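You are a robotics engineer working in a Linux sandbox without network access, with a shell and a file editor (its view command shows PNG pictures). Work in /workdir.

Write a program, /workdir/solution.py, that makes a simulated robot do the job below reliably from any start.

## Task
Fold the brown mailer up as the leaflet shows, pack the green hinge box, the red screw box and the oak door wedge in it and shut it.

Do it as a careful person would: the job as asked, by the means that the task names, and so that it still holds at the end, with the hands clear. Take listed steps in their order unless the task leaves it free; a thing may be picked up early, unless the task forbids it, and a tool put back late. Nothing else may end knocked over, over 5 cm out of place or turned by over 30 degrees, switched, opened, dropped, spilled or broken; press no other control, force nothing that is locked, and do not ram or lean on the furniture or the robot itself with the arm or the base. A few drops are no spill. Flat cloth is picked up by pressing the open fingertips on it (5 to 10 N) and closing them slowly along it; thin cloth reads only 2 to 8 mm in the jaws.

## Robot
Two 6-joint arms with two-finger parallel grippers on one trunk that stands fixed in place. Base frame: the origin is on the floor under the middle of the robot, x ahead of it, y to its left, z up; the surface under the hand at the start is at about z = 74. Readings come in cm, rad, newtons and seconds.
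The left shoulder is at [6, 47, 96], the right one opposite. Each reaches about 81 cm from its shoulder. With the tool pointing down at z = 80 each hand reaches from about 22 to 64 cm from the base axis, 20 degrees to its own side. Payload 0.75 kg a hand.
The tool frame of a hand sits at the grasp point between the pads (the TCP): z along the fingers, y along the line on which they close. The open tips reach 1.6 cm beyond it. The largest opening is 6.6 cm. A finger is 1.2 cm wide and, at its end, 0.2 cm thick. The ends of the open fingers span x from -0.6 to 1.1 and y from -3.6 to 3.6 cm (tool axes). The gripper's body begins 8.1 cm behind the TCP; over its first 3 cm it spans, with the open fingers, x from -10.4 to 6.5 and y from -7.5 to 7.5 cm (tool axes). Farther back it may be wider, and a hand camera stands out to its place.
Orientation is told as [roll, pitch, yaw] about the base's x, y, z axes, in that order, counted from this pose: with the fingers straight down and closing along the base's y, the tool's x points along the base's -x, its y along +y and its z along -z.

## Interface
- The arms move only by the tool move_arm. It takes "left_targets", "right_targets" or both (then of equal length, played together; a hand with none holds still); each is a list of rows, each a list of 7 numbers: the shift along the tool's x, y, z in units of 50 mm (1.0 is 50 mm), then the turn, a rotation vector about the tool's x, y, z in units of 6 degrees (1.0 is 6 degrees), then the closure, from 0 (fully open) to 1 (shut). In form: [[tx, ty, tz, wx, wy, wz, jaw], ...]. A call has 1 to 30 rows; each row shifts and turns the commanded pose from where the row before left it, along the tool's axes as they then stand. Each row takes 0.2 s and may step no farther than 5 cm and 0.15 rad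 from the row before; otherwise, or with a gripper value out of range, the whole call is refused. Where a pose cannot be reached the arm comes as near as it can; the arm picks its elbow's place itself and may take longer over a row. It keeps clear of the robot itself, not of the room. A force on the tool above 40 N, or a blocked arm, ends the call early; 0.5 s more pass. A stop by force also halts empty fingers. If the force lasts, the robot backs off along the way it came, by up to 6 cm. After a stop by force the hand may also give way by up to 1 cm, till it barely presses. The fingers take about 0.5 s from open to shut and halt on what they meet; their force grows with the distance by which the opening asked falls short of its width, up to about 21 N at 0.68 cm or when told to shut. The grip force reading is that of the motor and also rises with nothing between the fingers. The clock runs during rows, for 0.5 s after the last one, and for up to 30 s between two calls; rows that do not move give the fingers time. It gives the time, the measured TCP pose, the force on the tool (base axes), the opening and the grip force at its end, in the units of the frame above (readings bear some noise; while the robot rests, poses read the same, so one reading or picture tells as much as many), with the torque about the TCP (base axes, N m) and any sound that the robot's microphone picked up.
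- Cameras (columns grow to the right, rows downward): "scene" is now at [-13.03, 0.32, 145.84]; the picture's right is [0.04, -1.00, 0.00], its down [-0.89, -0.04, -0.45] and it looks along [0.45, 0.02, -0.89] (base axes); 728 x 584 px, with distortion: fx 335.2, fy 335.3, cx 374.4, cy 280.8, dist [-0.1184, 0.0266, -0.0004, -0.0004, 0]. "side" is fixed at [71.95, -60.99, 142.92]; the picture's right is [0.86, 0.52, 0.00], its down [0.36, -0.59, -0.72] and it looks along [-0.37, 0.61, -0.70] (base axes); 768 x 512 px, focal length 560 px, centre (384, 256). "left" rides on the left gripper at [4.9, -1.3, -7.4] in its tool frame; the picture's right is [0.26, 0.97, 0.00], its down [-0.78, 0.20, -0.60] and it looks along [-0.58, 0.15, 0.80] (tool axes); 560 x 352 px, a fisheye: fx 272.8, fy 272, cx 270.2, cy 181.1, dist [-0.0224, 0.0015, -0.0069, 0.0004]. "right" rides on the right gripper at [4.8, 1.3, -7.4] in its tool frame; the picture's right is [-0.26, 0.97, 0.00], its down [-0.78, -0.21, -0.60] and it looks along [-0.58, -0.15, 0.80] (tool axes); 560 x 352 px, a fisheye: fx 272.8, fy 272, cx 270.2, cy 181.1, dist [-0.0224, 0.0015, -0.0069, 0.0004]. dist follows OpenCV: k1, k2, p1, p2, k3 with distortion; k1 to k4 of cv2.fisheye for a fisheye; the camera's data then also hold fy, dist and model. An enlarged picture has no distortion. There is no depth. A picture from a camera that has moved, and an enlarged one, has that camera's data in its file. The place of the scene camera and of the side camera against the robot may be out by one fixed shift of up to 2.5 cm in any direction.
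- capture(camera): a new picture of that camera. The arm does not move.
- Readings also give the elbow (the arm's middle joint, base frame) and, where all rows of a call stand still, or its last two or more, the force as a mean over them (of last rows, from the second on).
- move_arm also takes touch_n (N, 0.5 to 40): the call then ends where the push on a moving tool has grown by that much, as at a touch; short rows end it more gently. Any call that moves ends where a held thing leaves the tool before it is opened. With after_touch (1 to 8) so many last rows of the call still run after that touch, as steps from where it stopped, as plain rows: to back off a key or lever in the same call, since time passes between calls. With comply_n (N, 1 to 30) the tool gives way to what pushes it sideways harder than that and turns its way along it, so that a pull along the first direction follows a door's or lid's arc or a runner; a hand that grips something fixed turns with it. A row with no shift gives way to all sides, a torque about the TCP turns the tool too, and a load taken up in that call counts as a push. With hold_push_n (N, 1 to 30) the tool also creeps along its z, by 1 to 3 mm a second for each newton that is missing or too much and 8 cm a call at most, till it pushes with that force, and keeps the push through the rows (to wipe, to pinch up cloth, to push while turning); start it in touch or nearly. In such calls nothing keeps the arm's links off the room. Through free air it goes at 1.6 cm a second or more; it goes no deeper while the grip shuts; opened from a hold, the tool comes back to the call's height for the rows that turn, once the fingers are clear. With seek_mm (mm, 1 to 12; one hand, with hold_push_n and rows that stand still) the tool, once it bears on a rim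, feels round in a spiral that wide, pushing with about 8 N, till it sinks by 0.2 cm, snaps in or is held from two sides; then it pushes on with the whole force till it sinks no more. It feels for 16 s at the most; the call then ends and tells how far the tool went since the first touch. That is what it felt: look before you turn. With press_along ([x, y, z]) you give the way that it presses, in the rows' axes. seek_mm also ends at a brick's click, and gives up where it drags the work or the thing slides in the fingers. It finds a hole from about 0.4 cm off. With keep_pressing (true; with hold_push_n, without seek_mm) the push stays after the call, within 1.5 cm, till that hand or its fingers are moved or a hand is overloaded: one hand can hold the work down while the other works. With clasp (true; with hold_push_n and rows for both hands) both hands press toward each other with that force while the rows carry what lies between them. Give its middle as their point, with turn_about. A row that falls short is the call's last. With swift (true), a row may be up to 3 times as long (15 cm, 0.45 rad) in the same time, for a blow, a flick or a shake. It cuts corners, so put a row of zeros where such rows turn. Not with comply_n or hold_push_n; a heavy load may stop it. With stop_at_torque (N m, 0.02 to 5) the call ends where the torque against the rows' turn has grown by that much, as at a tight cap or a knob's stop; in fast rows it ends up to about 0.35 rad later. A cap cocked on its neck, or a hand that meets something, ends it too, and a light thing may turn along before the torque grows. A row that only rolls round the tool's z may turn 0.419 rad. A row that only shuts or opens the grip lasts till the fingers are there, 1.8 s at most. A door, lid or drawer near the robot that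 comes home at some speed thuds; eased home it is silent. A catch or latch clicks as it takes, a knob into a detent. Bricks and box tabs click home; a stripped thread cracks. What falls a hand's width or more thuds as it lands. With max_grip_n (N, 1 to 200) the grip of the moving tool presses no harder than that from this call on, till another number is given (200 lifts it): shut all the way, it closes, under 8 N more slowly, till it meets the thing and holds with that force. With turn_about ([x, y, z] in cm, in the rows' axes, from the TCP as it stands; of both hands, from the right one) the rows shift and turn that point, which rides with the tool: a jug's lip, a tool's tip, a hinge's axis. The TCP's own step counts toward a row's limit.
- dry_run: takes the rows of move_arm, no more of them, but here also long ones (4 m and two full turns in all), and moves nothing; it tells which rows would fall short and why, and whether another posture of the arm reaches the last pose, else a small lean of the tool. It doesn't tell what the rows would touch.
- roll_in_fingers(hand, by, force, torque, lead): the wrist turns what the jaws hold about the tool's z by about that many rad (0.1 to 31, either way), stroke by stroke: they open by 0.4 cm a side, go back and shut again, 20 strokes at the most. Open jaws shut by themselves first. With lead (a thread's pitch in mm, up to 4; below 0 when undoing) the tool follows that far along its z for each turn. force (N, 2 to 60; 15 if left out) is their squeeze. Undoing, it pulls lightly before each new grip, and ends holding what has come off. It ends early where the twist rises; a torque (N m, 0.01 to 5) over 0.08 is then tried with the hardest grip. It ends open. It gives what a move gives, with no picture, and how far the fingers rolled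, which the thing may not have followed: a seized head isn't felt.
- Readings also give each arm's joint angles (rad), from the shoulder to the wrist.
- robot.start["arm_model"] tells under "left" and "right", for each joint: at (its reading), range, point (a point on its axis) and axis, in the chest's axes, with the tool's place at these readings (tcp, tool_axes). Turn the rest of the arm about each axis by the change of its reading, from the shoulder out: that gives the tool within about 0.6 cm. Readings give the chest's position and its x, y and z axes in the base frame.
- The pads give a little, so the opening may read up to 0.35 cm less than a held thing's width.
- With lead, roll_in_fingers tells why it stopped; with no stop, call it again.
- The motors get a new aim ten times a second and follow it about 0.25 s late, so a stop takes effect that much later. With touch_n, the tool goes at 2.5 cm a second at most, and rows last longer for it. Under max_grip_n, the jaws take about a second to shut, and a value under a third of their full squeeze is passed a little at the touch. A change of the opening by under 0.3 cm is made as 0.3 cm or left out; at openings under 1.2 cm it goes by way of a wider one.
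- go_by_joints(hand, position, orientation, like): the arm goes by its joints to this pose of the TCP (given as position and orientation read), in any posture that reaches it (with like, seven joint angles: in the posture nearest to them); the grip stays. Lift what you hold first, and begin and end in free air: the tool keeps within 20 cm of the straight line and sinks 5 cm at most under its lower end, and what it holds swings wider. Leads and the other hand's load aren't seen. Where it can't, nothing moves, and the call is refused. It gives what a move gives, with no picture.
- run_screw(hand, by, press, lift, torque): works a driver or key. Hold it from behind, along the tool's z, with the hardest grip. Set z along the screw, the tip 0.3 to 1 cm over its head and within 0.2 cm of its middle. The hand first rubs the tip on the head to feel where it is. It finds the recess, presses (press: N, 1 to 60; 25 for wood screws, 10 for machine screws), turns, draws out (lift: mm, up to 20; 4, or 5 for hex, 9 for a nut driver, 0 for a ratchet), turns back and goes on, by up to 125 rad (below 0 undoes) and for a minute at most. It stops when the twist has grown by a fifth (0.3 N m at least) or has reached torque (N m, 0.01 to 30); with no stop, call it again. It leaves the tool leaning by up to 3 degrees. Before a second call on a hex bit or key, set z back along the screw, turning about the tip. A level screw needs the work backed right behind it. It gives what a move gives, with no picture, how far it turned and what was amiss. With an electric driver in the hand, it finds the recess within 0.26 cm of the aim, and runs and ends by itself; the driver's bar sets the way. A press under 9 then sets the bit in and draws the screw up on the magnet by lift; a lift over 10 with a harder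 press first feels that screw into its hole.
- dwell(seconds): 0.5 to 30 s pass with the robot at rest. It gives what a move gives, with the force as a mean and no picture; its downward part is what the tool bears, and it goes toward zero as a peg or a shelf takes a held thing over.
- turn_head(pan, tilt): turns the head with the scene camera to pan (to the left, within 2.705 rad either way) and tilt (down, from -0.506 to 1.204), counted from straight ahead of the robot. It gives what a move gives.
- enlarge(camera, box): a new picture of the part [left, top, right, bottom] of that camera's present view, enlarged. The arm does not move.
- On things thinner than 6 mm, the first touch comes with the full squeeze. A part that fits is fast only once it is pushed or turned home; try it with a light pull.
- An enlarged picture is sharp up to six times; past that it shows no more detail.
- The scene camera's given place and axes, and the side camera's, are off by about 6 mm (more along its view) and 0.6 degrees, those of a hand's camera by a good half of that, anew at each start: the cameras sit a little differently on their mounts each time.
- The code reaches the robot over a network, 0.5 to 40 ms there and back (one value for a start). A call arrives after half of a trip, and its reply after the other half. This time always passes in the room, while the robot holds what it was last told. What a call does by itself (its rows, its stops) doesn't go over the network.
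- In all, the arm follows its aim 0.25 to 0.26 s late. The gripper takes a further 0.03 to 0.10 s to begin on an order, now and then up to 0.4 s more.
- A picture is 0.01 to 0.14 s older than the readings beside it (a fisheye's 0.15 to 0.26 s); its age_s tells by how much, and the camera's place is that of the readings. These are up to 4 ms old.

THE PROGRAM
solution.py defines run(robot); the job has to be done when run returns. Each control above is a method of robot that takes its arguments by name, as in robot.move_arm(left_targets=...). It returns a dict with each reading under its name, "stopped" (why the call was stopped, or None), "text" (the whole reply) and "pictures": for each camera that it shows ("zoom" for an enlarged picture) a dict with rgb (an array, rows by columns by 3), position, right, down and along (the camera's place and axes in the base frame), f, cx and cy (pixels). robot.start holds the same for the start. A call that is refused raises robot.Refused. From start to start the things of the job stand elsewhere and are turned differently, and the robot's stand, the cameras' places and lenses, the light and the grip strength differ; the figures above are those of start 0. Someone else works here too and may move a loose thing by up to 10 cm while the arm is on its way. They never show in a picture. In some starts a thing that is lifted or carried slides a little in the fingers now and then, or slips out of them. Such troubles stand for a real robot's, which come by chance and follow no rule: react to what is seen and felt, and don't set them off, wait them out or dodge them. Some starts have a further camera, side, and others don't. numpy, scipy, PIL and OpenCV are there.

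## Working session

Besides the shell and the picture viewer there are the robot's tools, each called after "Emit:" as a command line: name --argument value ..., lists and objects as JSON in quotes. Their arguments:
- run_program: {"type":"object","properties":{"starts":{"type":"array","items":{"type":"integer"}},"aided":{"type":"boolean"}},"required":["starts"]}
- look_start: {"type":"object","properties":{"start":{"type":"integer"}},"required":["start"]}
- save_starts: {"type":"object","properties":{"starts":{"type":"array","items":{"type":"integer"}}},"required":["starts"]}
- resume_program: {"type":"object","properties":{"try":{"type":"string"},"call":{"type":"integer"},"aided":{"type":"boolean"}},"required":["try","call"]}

Start 0 reads:
t: 0.0
left_position: [35.22, 1.33, 97.88]
left_orientation: [0.019, 0.012, -0.005]
left_contact_force: [0.0, -0.9, 0.3]
left_torque: [0.01, 0.03, 0.02]
left_grip_width: 6.59
left_grasp_force: 0.0
left_joint angles: [1.002, 0.761, 0.0, 0.668, 0.0, 1.737, 0.995]
left_elbow: [19.51, 25.9, 113.59]
right_position: [37.13, -41.95, 97.86]
right_orientation: [-0.004, 0.017, 0.0]
right_contact_force: [-0.4, -0.1, 1.0]
right_torque: [0.01, 0.04, 0.01]
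right_grip_width: 6.59
right_grasp_force: 0.0
right_joint angles: [0.161, -0.093, 0.0, 1.953, 0.0, 1.299, 0.159]
right_elbow: [9.12, -46.49, 126.39]
chest position: [0.0, 0.01, 96.0]
chest axes: [[1.0, 0.0, 0.0], [0.0, 1.0, 0.0], [0.0, 0.0, 1.0]]
head pan, tilt: [0.042, 1.103]
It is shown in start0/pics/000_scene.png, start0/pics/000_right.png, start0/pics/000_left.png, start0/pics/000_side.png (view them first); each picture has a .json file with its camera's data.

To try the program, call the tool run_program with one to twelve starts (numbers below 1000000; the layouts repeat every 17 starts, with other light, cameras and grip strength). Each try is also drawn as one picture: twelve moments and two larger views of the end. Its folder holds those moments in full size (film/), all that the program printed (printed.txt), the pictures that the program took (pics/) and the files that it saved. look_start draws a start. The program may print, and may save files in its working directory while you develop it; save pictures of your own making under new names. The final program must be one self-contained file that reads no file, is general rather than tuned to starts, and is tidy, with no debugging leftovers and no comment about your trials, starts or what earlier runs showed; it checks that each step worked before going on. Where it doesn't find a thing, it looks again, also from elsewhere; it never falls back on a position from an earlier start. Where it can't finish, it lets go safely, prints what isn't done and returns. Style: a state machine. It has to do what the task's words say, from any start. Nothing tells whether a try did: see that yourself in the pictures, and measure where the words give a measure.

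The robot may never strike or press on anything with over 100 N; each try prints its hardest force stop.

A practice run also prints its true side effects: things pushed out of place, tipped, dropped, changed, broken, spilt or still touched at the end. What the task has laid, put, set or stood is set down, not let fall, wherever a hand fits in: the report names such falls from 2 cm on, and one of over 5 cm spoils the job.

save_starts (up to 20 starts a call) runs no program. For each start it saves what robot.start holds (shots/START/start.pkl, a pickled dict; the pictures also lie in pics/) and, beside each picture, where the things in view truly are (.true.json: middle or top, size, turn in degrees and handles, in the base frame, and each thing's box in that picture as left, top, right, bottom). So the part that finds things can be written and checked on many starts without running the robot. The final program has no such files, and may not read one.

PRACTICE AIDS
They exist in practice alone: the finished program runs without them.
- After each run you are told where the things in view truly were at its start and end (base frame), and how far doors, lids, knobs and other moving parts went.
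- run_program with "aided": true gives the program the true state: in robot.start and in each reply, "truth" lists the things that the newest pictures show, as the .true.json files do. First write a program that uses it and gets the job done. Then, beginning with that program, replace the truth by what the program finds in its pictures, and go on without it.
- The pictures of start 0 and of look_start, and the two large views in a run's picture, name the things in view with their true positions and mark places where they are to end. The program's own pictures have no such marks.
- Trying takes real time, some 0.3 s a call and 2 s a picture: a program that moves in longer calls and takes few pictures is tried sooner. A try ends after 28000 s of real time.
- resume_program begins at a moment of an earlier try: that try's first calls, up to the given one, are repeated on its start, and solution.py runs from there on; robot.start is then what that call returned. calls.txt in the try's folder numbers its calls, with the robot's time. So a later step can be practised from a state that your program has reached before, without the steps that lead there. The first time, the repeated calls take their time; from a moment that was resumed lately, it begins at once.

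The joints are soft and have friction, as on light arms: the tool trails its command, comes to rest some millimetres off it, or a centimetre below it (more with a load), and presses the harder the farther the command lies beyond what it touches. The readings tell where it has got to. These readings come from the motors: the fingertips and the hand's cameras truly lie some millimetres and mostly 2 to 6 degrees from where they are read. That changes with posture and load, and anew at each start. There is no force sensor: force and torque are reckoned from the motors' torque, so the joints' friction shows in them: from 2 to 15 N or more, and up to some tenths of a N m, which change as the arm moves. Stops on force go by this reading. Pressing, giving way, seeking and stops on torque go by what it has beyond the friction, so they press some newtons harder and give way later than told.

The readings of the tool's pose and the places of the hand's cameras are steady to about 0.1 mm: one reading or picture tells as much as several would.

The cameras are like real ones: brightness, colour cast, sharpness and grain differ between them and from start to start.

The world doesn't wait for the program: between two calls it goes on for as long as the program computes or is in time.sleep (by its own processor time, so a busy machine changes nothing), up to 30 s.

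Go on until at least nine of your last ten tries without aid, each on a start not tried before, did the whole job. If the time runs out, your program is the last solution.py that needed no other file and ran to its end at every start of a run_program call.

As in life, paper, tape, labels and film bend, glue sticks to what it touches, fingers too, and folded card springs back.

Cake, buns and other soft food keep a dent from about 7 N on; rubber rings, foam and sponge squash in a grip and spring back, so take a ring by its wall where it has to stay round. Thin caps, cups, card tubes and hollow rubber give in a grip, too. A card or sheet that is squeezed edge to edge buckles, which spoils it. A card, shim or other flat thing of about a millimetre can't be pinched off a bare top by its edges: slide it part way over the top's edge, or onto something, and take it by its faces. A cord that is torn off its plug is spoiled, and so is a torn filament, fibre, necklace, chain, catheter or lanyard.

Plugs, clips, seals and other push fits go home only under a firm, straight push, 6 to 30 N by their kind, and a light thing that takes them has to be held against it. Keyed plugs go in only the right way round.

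```bash
cd /workdir; ls -laR . | head -50; nproc; free -g; python3 -c "import cv2, scipy, numpy; print(cv2.__version__, scipy.__version__, numpy.__version__)"; for f in start0/pics/*.json; do echo $f; cat $f; echo; done
```

```text
.:
total 16
drwxr-xr-x  4 agent agent 4096 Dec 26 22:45 .
drwxr-xr-x 22 root  root  4096 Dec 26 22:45 ..
drwxr-xr-x  2 agent agent 4096 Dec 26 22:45 pics
drwxr-xr-x  3 agent agent 4096 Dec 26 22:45 start0

./pics:
total 8
drwxr-xr-x 2 agent agent 4096 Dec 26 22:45 .
drwxr-xr-x 4 agent agent 4096 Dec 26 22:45 ..

./start0:
total 12
drwxr-xr-x 3 agent agent 4096 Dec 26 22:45 .
drwxr-xr-x 4 agent agent 4096 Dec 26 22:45 ..
drwxr-xr-x 2 agent agent 4096 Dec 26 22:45 pics

./start0/pics:
total 1760
drwxr-xr-x 2 agent agent   4096 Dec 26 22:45 .
drwxr-xr-x 3 agent agent   4096 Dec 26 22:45 ..
-rw-r--r-- 1 agent agent    272 Jan  1  1970 000_left.json
-rw-r--r-- 1 agent agent 310515 Jan  1  1970 000_left.png
-rw-r--r-- 1 agent agent    273 Jan  1  1970 000_right.json
-rw-r--r-- 1 agent agent 258178 Jan  1  1970 000_right.png
-rw-r--r-- 1 agent agent    276 Jan  1  1970 000_scene.json
-rw-r--r-- 1 agent agent 581065 Jan  1  1970 000_scene.png
-rw-r--r-- 1 agent agent    196 Jan  1  1970 000_side.json
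-rw-r--r-- 1 agent agent 621563 Jan  1  1970 000_side.png
2
               total        used        free      shared  buff/cache   available
Mem:               3           0           3           0           0           3
Swap:              0           0           0
4.12.0 1.16.1 2.3.5
start0/pics/000_left.json
{"position": [30.5, -0.16, 105.26], "right": [-0.2514, 0.9676, 0.0236], "down": [0.7838, 0.1892, 0.5915], "along": [0.5679, 0.1672, -0.8059], "f": 272.8, "cx": 270.2, "cy": 181.1, "fy": 272.0, "dist": [-0.0224, 0.0015, -0.0069, 0.0004], "model": "fisheye", "age_s": 0.182}
start0/pics/000_right.json
{"position": [32.37, -40.74, 105.33], "right": [0.2538, 0.9672, -0.0061], "down": [0.786, -0.2026, 0.584], "along": [0.5637, -0.1531, -0.8116], "f": 272.8, "cx": 270.2, "cy": 181.1, "fy": 272.0, "dist": [-0.0224, 0.0015, -0.0069, 0.0004], "model": "fisheye", "age_s": 0.19}
start0/pics/000_scene.json
{"position": [-13.03, 0.32, 145.84], "right": [0.0412, -0.9992, 0.0], "down": [-0.8919, -0.0368, -0.4507], "along": [0.4503, 0.0186, -0.8927], "f": 335.2, "cx": 374.4, "cy": 280.8, "fy": 335.3, "dist": [-0.1184, 0.0266, -0.0004, -0.0004, 0], "model": "radial", "age_s": 0.098}
start0/pics/000_side.json
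{"position": [71.95, -60.99, 142.92], "right": [0.8552, 0.5183, 0.0], "down": [0.3603, -0.5946, -0.7188], "along": [-0.3725, 0.6147, -0.6952], "f": 559.9, "cx": 384.0, "cy": 256.0, "age_s": 0.105}
```

View /workdir/start0/pics/000_scene.png

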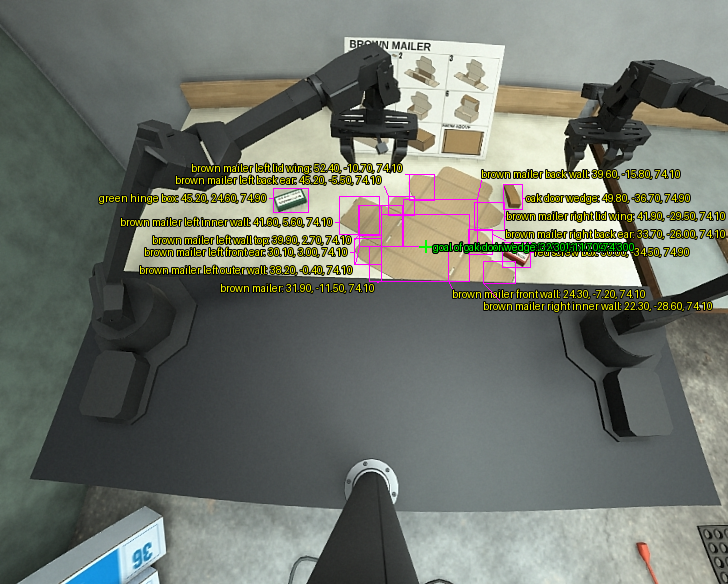

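View /workdir/start0/pics/000_side.png

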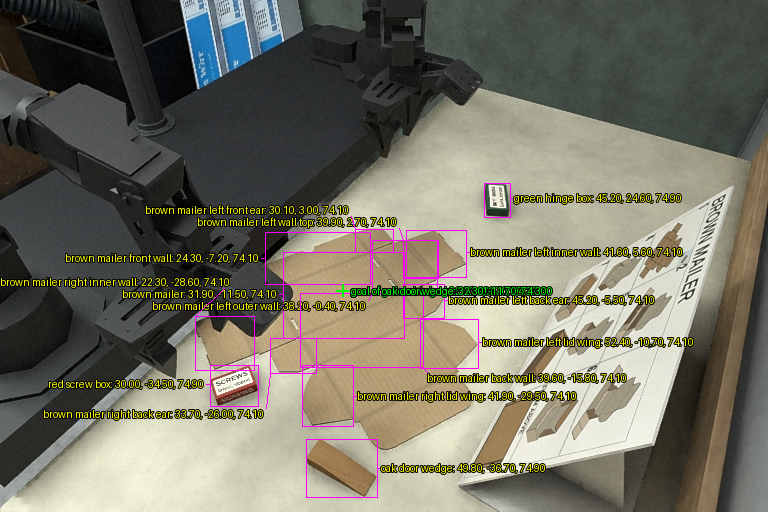

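View /workdir/start0/pics/000_left.png

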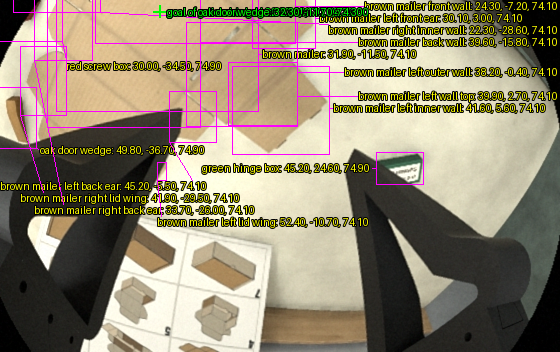

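View /workdir/start0/pics/000_right.png

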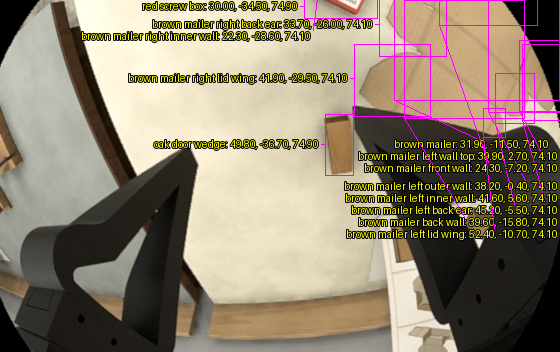

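Emit:
save_starts --starts '[0,1,2,3,4,5,6,7,8,9,10,11,12,13,14,15,16]'

```text
shots/0: start.pkl, pics/000_scene.true.json, pics/000_right.true.json, pics/000_left.true.json, pics/000_side.true.json
shots/1: start.pkl, pics/000_scene.true.json, pics/000_right.true.json, pics/000_left.true.json, pics/000_side.true.json
shots/2: start.pkl, pics/000_scene.true.json, pics/000_right.true.json, pics/000_left.true.json, pics/000_side.true.json
shots/3: start.pkl, pics/000_scene.true.json, pics/000_right.true.json, pics/000_left.true.json, pics/000_side.true.json
shots/4: start.pkl, pics/000_scene.true.json, pics/000_right.true.json, pics/000_left.true.json, pics/000_side.true.json
shots/5: start.pkl, pics/000_scene.true.json, pics/000_right.true.json, pics/000_left.true.json, pics/000_side.true.json
shots/6: start.pkl, pics/000_scene.true.json, pics/000_right.true.json, pics/000_left.true.json, pics/000_side.true.json
shots/7: start.pkl, pics/000_scene.true.json, pics/000_right.true.json, pics/000_left.true.json, pics/000_side.true.json
shots/8: start.pkl, pics/000_scene.true.json, pics/000_right.true.json, pics/000_left.true.json, pics/000_side.true.json
shots/9: start.pkl, pics/000_scene.true.json, pics/000_right.true.json, pics/000_left.true.json, pics/000_side.true.json
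shots/10: start.pkl, pics/000_scene.true.json, pics/000_right.true.json, pics/000_left.true.json, pics/000_side.true.json
shots/11: start.pkl, pics/000_scene.true.json, pics/000_right.true.json, pics/000_left.true.json, pics/000_side.true.json
shots/12: start.pkl, pics/000_scene.true.json, pics/000_right.true.json, pics/000_left.true.json, pics/000_side.true.json
shots/13: start.pkl, pics/000_scene.true.json, pics/000_right.true.json, pics/000_left.true.json, pics/000_side.true.json
shots/14: start.pkl, pics/000_scene.true.json, pics/000_right.true.json, pics/000_left.true.json, pics/000_side.true.json
shots/15: start.pkl, pics/000_scene.true.json, pics/000_right.true.json, pics/000_left.true.json, pics/000_side.true.json
shots/16: start.pkl, pics/000_scene.true.json, pics/000_right.true.json, pics/000_left.true.json, pics/000_side.true.json
```

```bash
cd /workdir; ls -R . | head -80; which gcc g++ cc; pip list 2>/dev/null | head -50
```

```text
.:
pics
shots
start0

./pics:

./shots:
0
1
10
11
12
13
14
15
16
2
3
4
5
6
7
8
9

./shots/0:
pics
start.pkl

./shots/0/pics:
000_left.json
000_left.png
000_left.true.json
000_right.json
000_right.png
000_right.true.json
000_scene.json
000_scene.png
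000_scene.true.json
000_side.json
000_side.png
000_side.true.json

./shots/1:
pics
start.pkl

./shots/1/pics:
000_left.json
000_left.png
000_left.true.json
000_right.json
000_right.png
000_right.true.json
000_scene.json
000_scene.png
000_scene.true.json
000_side.json
000_side.png
000_side.true.json

./shots/10:
pics
start.pkl

./shots/10/pics:
000_left.json
000_left.png
000_left.true.json
000_right.json
000_right.png
000_right.true.json
000_scene.json
000_scene.png
000_scene.true.json
000_side.json
000_side.png
000_side.true.json
which: no gcc in (/usr/local/sbin:/usr/local/bin:/usr/sbin:/usr/bin:/sbin:/bin)
which: no g++ in (/usr/local/sbin:/usr/local/bin:/usr/sbin:/usr/bin:/sbin:/bin)
which: no cc in (/usr/local/sbin:/usr/local/bin:/usr/sbin:/usr/bin:/sbin:/bin)
```

```bash
cd /workdir; cat shots/0/pics/000_scene.true.json; echo; python3 -c "
import pickle
s=pickle.load(open('shots/0/start.pkl','rb'))
for k,v in s.items():
    if k=='pictures':
        for c,p in v.items(): print(c,{a:(b if a!='rgb' else b.shape) for a,b in p.items()})
    else: print(k,':',v)
"; python3 -c "import matplotlib" ; python3 -c "import mujoco"; python3 -c "import torch"; python3 -c "import numba"; python3 --version
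```

```text
{"time_s": 0.0, "things": [{"name": "brown mailer", "centre": [31.9, -11.5, 74.1], "size": [19.1, 11.3, 0.3], "yaw": -119.0, "tilt": 0, "foot_top_z": [74.0, 74.3], "box": [381, 214, 469, 281]}, {"name": "green hinge box", "centre": [45.2, 24.6, 74.9], "size": [8.2, 4.2, 1.8], "yaw": 116.0, "tilt": 0, "foot_top_z": [74.0, 75.8], "box": [273, 188, 308, 212]}, {"name": "brown mailer inside", "top": [32.3, -11.7, 74.3], "size": [14.7, 8.6], "yaw": -119.0}, {"name": "red screw box", "centre": [30.0, -34.5, 74.9], "size": [5.8, 3.6, 1.8], "yaw": 57.0, "tilt": 0, "foot_top_z": [74.0, 75.8], "box": [502, 242, 530, 267]}, {"name": "oak door wedge", "centre": [49.8, -36.7, 74.9], "size": [8.6, 3.0, 1.9], "yaw": -179.0, "tilt": 0, "foot_top_z": [74.0, 75.9], "box": [503, 184, 522, 209]}, {"name": "brown mailer left outer wall", "centre": [38.2, -0.4, 74.1], "moves": "turns", "axis": [0.87, -0.49, 0.0], "pivot": [36.6, -3.1, 74.1], "now": -0.0, "shut_open": [90.0, 0.0], "box": [359, 205, 402, 246]}, {"name": "brown mailer left wall top", "centre": [39.9, 2.7, 74.1], "moves": "turns", "axis": [0.87, -0.49, 0.0], "pivot": [39.7, 2.4, 74.1], "now": 0.0, "shut_open": [90.0, 0.0], "box": [358, 205, 381, 235]}, {"name": "brown mailer left front ear", "centre": [30.1, 3.0, 74.1], "handles": [[31.4, 4.5, 74.1]], "moves": "turns", "axis": [0.87, -0.49, 0.0], "pivot": [28.7, 0.9, 74.1], "now": -0.0, "shut_open": [90.0, 0.0], "box": [354, 238, 381, 264]}, {"name": "brown mailer left inner wall", "centre": [41.6, 5.6, 74.1], "handles": [[42.7, 7.7, 74.1]], "moves": "turns", "axis": [0.87, -0.49, 0.0], "pivot": [40.1, 2.9, 74.1], "now": 0.0, "shut_open": [90.0, 0.0], "box": [339, 196, 379, 234]}, {"name": "brown mailer left back ear", "centre": [45.2, -5.5, 74.1], "handles": [[45.9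, -3.6, 74.1]], "moves": "turns", "axis": [0.87, -0.49, 0.0], "pivot": [44.2, -7.8, 74.1], "now": 0.0, "shut_open": [90.0, 0.0], "box": [388, 196, 414, 215]}, {"name": "brown mailer right lid wing", "centre": [41.9, -29.5, 74.1], "handles": [[41.7, -32.0, 74.1]], "moves": "turns", "axis": [-0.87, 0.49, 0.0], "pivot": [42.8, -27.3, 74.1], "now": 0.0, "shut_open": [90.0, 0.0], "box": [474, 202, 504, 230]}, {"name": "brown mailer front wall", "centre": [24.3, -7.2, 74.1], "moves": "turns", "axis": [0.49, 0.87, 0.0], "pivot": [27.0, -8.7, 74.1], "now": 0.0, "shut_open": [90.0, 0.0], "box": [369, 246, 448, 281]}, {"name": "brown mailer right back ear", "centre": [33.7, -26.0, 74.1], "handles": [[32.4, -27.5, 74.1]], "moves": "turns", "axis": [-0.87, 0.49, 0.0], "pivot": [35.1, -23.9, 74.1], "now": 0.0, "shut_open": [90.0, 0.0], "box": [468, 229, 492, 254]}, {"name": "brown mailer back wall", "centre": [39.6, -15.8, 74.1], "moves": "turns", "axis": [-0.49, -0.87, 0.0], "pivot": [36.8, -14.3, 74.1], "now": -0.0, "shut_open": [90.0, 0.0], "box": [403, 199, 477, 246]}, {"name": "brown mailer right inner wall", "centre": [22.3, -28.6, 74.1], "handles": [[21.1, -30.6, 74.1]], "moves": "turns", "axis": [-0.87, 0.49, 0.0], "pivot": [23.8, -25.9, 74.1], "now": 0.0, "shut_open": [90.0, 0.0], "box": [483, 261, 515, 283]}, {"name": "brown mailer left lid wing", "centre": [52.4, -10.7, 74.1], "handles": [[54.5, -9.3, 74.1]], "moves": "turns", "axis": [0.87, -0.49, 0.0], "pivot": [51.1, -12.6, 74.1], "now": 0.0, "shut_open": [90.0, 0.0], "box": [409, 174, 434, 200]}]}
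stopped : None
text : t: 0.0
left_position: [35.22, 1.33, 97.88]
left_orientation: [0.019, 0.012, -0.005]
left_contact_force: [0.0, -0.9, 0.3]
left_torque: [0.01, 0.03, 0.02]
left_grip_width: 6.59
left_grasp_force: 0.0
left_joint angles: [1.002, 0.761, 0.0, 0.668, 0.0, 1.737, 0.995]
left_elbow: [19.51, 25.9, 113.59]
right_position: [37.13, -41.95, 97.86]
right_orientation: [-0.004, 0.017, 0.0]
right_contact_force: [-0.4, -0.1, 1.0]
right_torque: [0.01, 0.04, 0.01]
right_grip_width: 6.59
right_grasp_force: 0.0
right_joint angles: [0.161, -0.093, 0.0, 1.953, 0.0, 1.299, 0.159]
right_elbow: [9.12, -46.49, 126.39]
chest position: [0.0, 0.01, 96.0]
chest axes: [[1.0, 0.0, 0.0], [0.0, 1.0, 0.0], [0.0, 0.0, 1.0]]
head pan, tilt: [0.042, 1.103]
t : 0.0
left_position : [35.22, 1.33, 97.88]
left_orientation : [0.019, 0.012, -0.005]
left_contact_force : [0.0, -0.9, 0.3]
left_torque : [0.01, 0.03, 0.02]
left_grip_width : 6.59
left_grasp_force : 0.0
left_joint angles : [1.002, 0.761, 0.0, 0.668, 0.0, 1.737, 0.995]
left_elbow : [19.51, 25.9, 113.59]
right_position : [37.13, -41.95, 97.86]
right_orientation : [-0.004, 0.017, 0.0]
right_contact_force : [-0.4, -0.1, 1.0]
right_torque : [0.01, 0.04, 0.01]
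right_grip_width : 6.59
right_grasp_force : 0.0
right_joint angles : [0.161, -0.093, 0.0, 1.953, 0.0, 1.299, 0.159]
right_elbow : [9.12, -46.49, 126.39]
chest position : [0.0, 0.01, 96.0]
chest axes : [[1.0, 0.0, 0.0], [0.0, 1.0, 0.0], [0.0, 0.0, 1.0]]
head pan, tilt : [0.042, 1.103]
scene {'position': array([-13.03,   0.32, 145.84]), 'right': array([ 0.0412, -0.9992,  0.    ]), 'down': array([-0.8919, -0.0368, -0.4507]), 'along': array([ 0.4503,  0.0186, -0.8927]), 'f': 335.2, 'cx': 374.4, 'cy': 280.8, 'fy': 335.3, 'dist': array([-0.1184,  0.0266, -0.0004, -0.0004,  0.    ]), 'model': 'radial', 'age_s': 0.098, 'rgb': (584, 728, 3)}
right {'position': array([ 32.37, -40.74, 105.33]), 'right': array([ 0.2538,  0.9672, -0.0061]), 'down': array([ 0.786 , -0.2026,  0.584 ]), 'along': array([ 0.5637, -0.1531, -0.8116]), 'f': 272.8, 'cx': 270.2, 'cy': 181.1, 'fy': 272.0, 'dist': array([-0.0224,  0.0015, -0.0069,  0.0004]), 'model': 'fisheye', 'age_s': 0.19, 'rgb': (352, 560, 3)}
left {'position': array([ 30.5 ,  -0.16, 105.26]), 'right': array([-0.2514,  0.9676,  0.0236]), 'down': array([0.7838, 0.1892, 0.5915]), 'along': array([ 0.5679,  0.1672, -0.8059]), 'f': 272.8, 'cx': 270.2, 'cy': 181.1, 'fy': 272.0, 'dist': array([-0.0224,  0.0015, -0.0069,  0.0004]), 'model': 'fisheye', 'age_s': 0.182, 'rgb': (352, 560, 3)}
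side {'position': array([ 71.95, -60.99, 142.92]), 'right': array([0.8552, 0.5183, 0.    ]), 'down': array([ 0.3603, -0.5946, -0.7188]), 'along': array([-0.3725,  0.6147, -0.6952]), 'f': 559.9, 'cx': 384.0, 'cy': 256.0, 'age_s': 0.105, 'rgb': (512, 768, 3)}
arm_model : {'left': {'at': [1.00147, 0.76149, 0.0, 0.66759, 0.00052, 1.7366, 0.99501], 'range': [[-3.05433, 3.05433], [-1.81514, 1.22173], [0.0, 0.0], [0.03491, 3.10669], [-3.05433, 3.05433], [-1.8326, 2.19911], [-3.05433, 3.05433]], 'point': [[6.0, 47.0, -4.8], [6.0, 47.0, 0.0], [6.0, 47.0, 0.0], [19.48, 25.93, 17.6], [30.16, 9.26, 20.43], [35.49, 0.92, 21.84], [35.35, 1.13, 11.37]], 'axis': [[0.0, 0.0, -1.0], [0.8422, 0.5391, 0.0], [0.0, 0.0, 0.0], [0.8422, 0.5391, 0.0], [-0.5337, 0.8338, -0.1412], [0.8423, 0.539, -0.0005], [0.0134, -0.02, 0.9997]], 'slides': [False, False, False, False, False, False, False], 'tcp': [35.23, 1.32, 1.87], 'tool_axes': [[-0.9999, 0.0056, 0.0127], [0.0058, 0.9998, 0.0199], [-0.0126, 0.02, -0.9997]]}, 'right': {'at': [0.16074, -0.09198, 0.0, 1.95302, 0.0, 1.29922, 0.15935], 'range': [[-3.05433, 3.05433], [-1.81514, 1.22173], [0.0, 0.0], [0.03491, 3.10669], [-3.05433, 3.05433], [-1.8326, 2.19911], [-3.05433, 3.05433]], 'point': [[6.0, -47.0, -4.81], [6.0, -47.0, 0.0], [6.0, -47.0, 0.0], [9.13, -46.49, 30.42], [28.05, -43.42, 24.7], [37.51, -41.89, 21.83], [37.31, -41.92, 11.36]], 'axis': [[0.0, 0.0, 1.0], [-0.1601, 0.9871, 0.0], [0.0, 0.0, 0.0], [-0.1601, 0.9871, 0.0], [0.9458, 0.1534, -0.2862], [-0.1601, 0.9871, 0.0001], [-0.0185, -0.0029, -0.9998]], 'slides': [False, False, False, False, False, False, False], 'tcp': [37.14, -41.95, 1.86], 'tool_axes': [[-0.9998, -0.0006, 0.0177], [-0.0006, 1.0, -0.0029], [-0.0177, -0.0029, -0.9998]]}}
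Python 3.13.15Traceback (most recent call last):
  File "<string>", line 1, in <module>
    import matplotlib
ModuleNotFoundError: No module named 'matplotlib'
Traceback (most recent call last):
  File "<string>", line 1, in <module>
    import torch
ModuleNotFoundError: No module named 'torch'
Traceback (most recent call last):
  File "<string>", line 1, in <module>
    import numba
ModuleNotFoundError: No module named 'numba'
```

```bash
cd /workdir; mkdir -p v; python3 -c "
import cv2,numpy as np
ims=[cv2.imread(f'shots/{i}/pics/000_scene.png') for i in range(17)]
print([i.shape for i in ims])
ims=[cv2.resize(i,(728,584))[0:340] for i in ims]
for k in range(3):
    s=ims[k*6:k*6+6]
    while len(s)<6: s.append(np.zeros_like(ims[0]))
    cv2.imwrite(f'v/sc{k}.png',np.vstack([np.hstack(s[j*2:j*2+2]) for j in range(3)]))
"
```

```text
[(584, 728, 3), (584, 728, 3), (584, 728, 3), (584, 728, 3), (584, 728, 3), (584, 728, 3), (584, 728, 3), (584, 728, 3), (584, 728, 3), (584, 728, 3), (584, 728, 3), (584, 728, 3), (584, 728, 3), (584, 728, 3), (584, 728, 3), (584, 728, 3), (584, 728, 3)]
```

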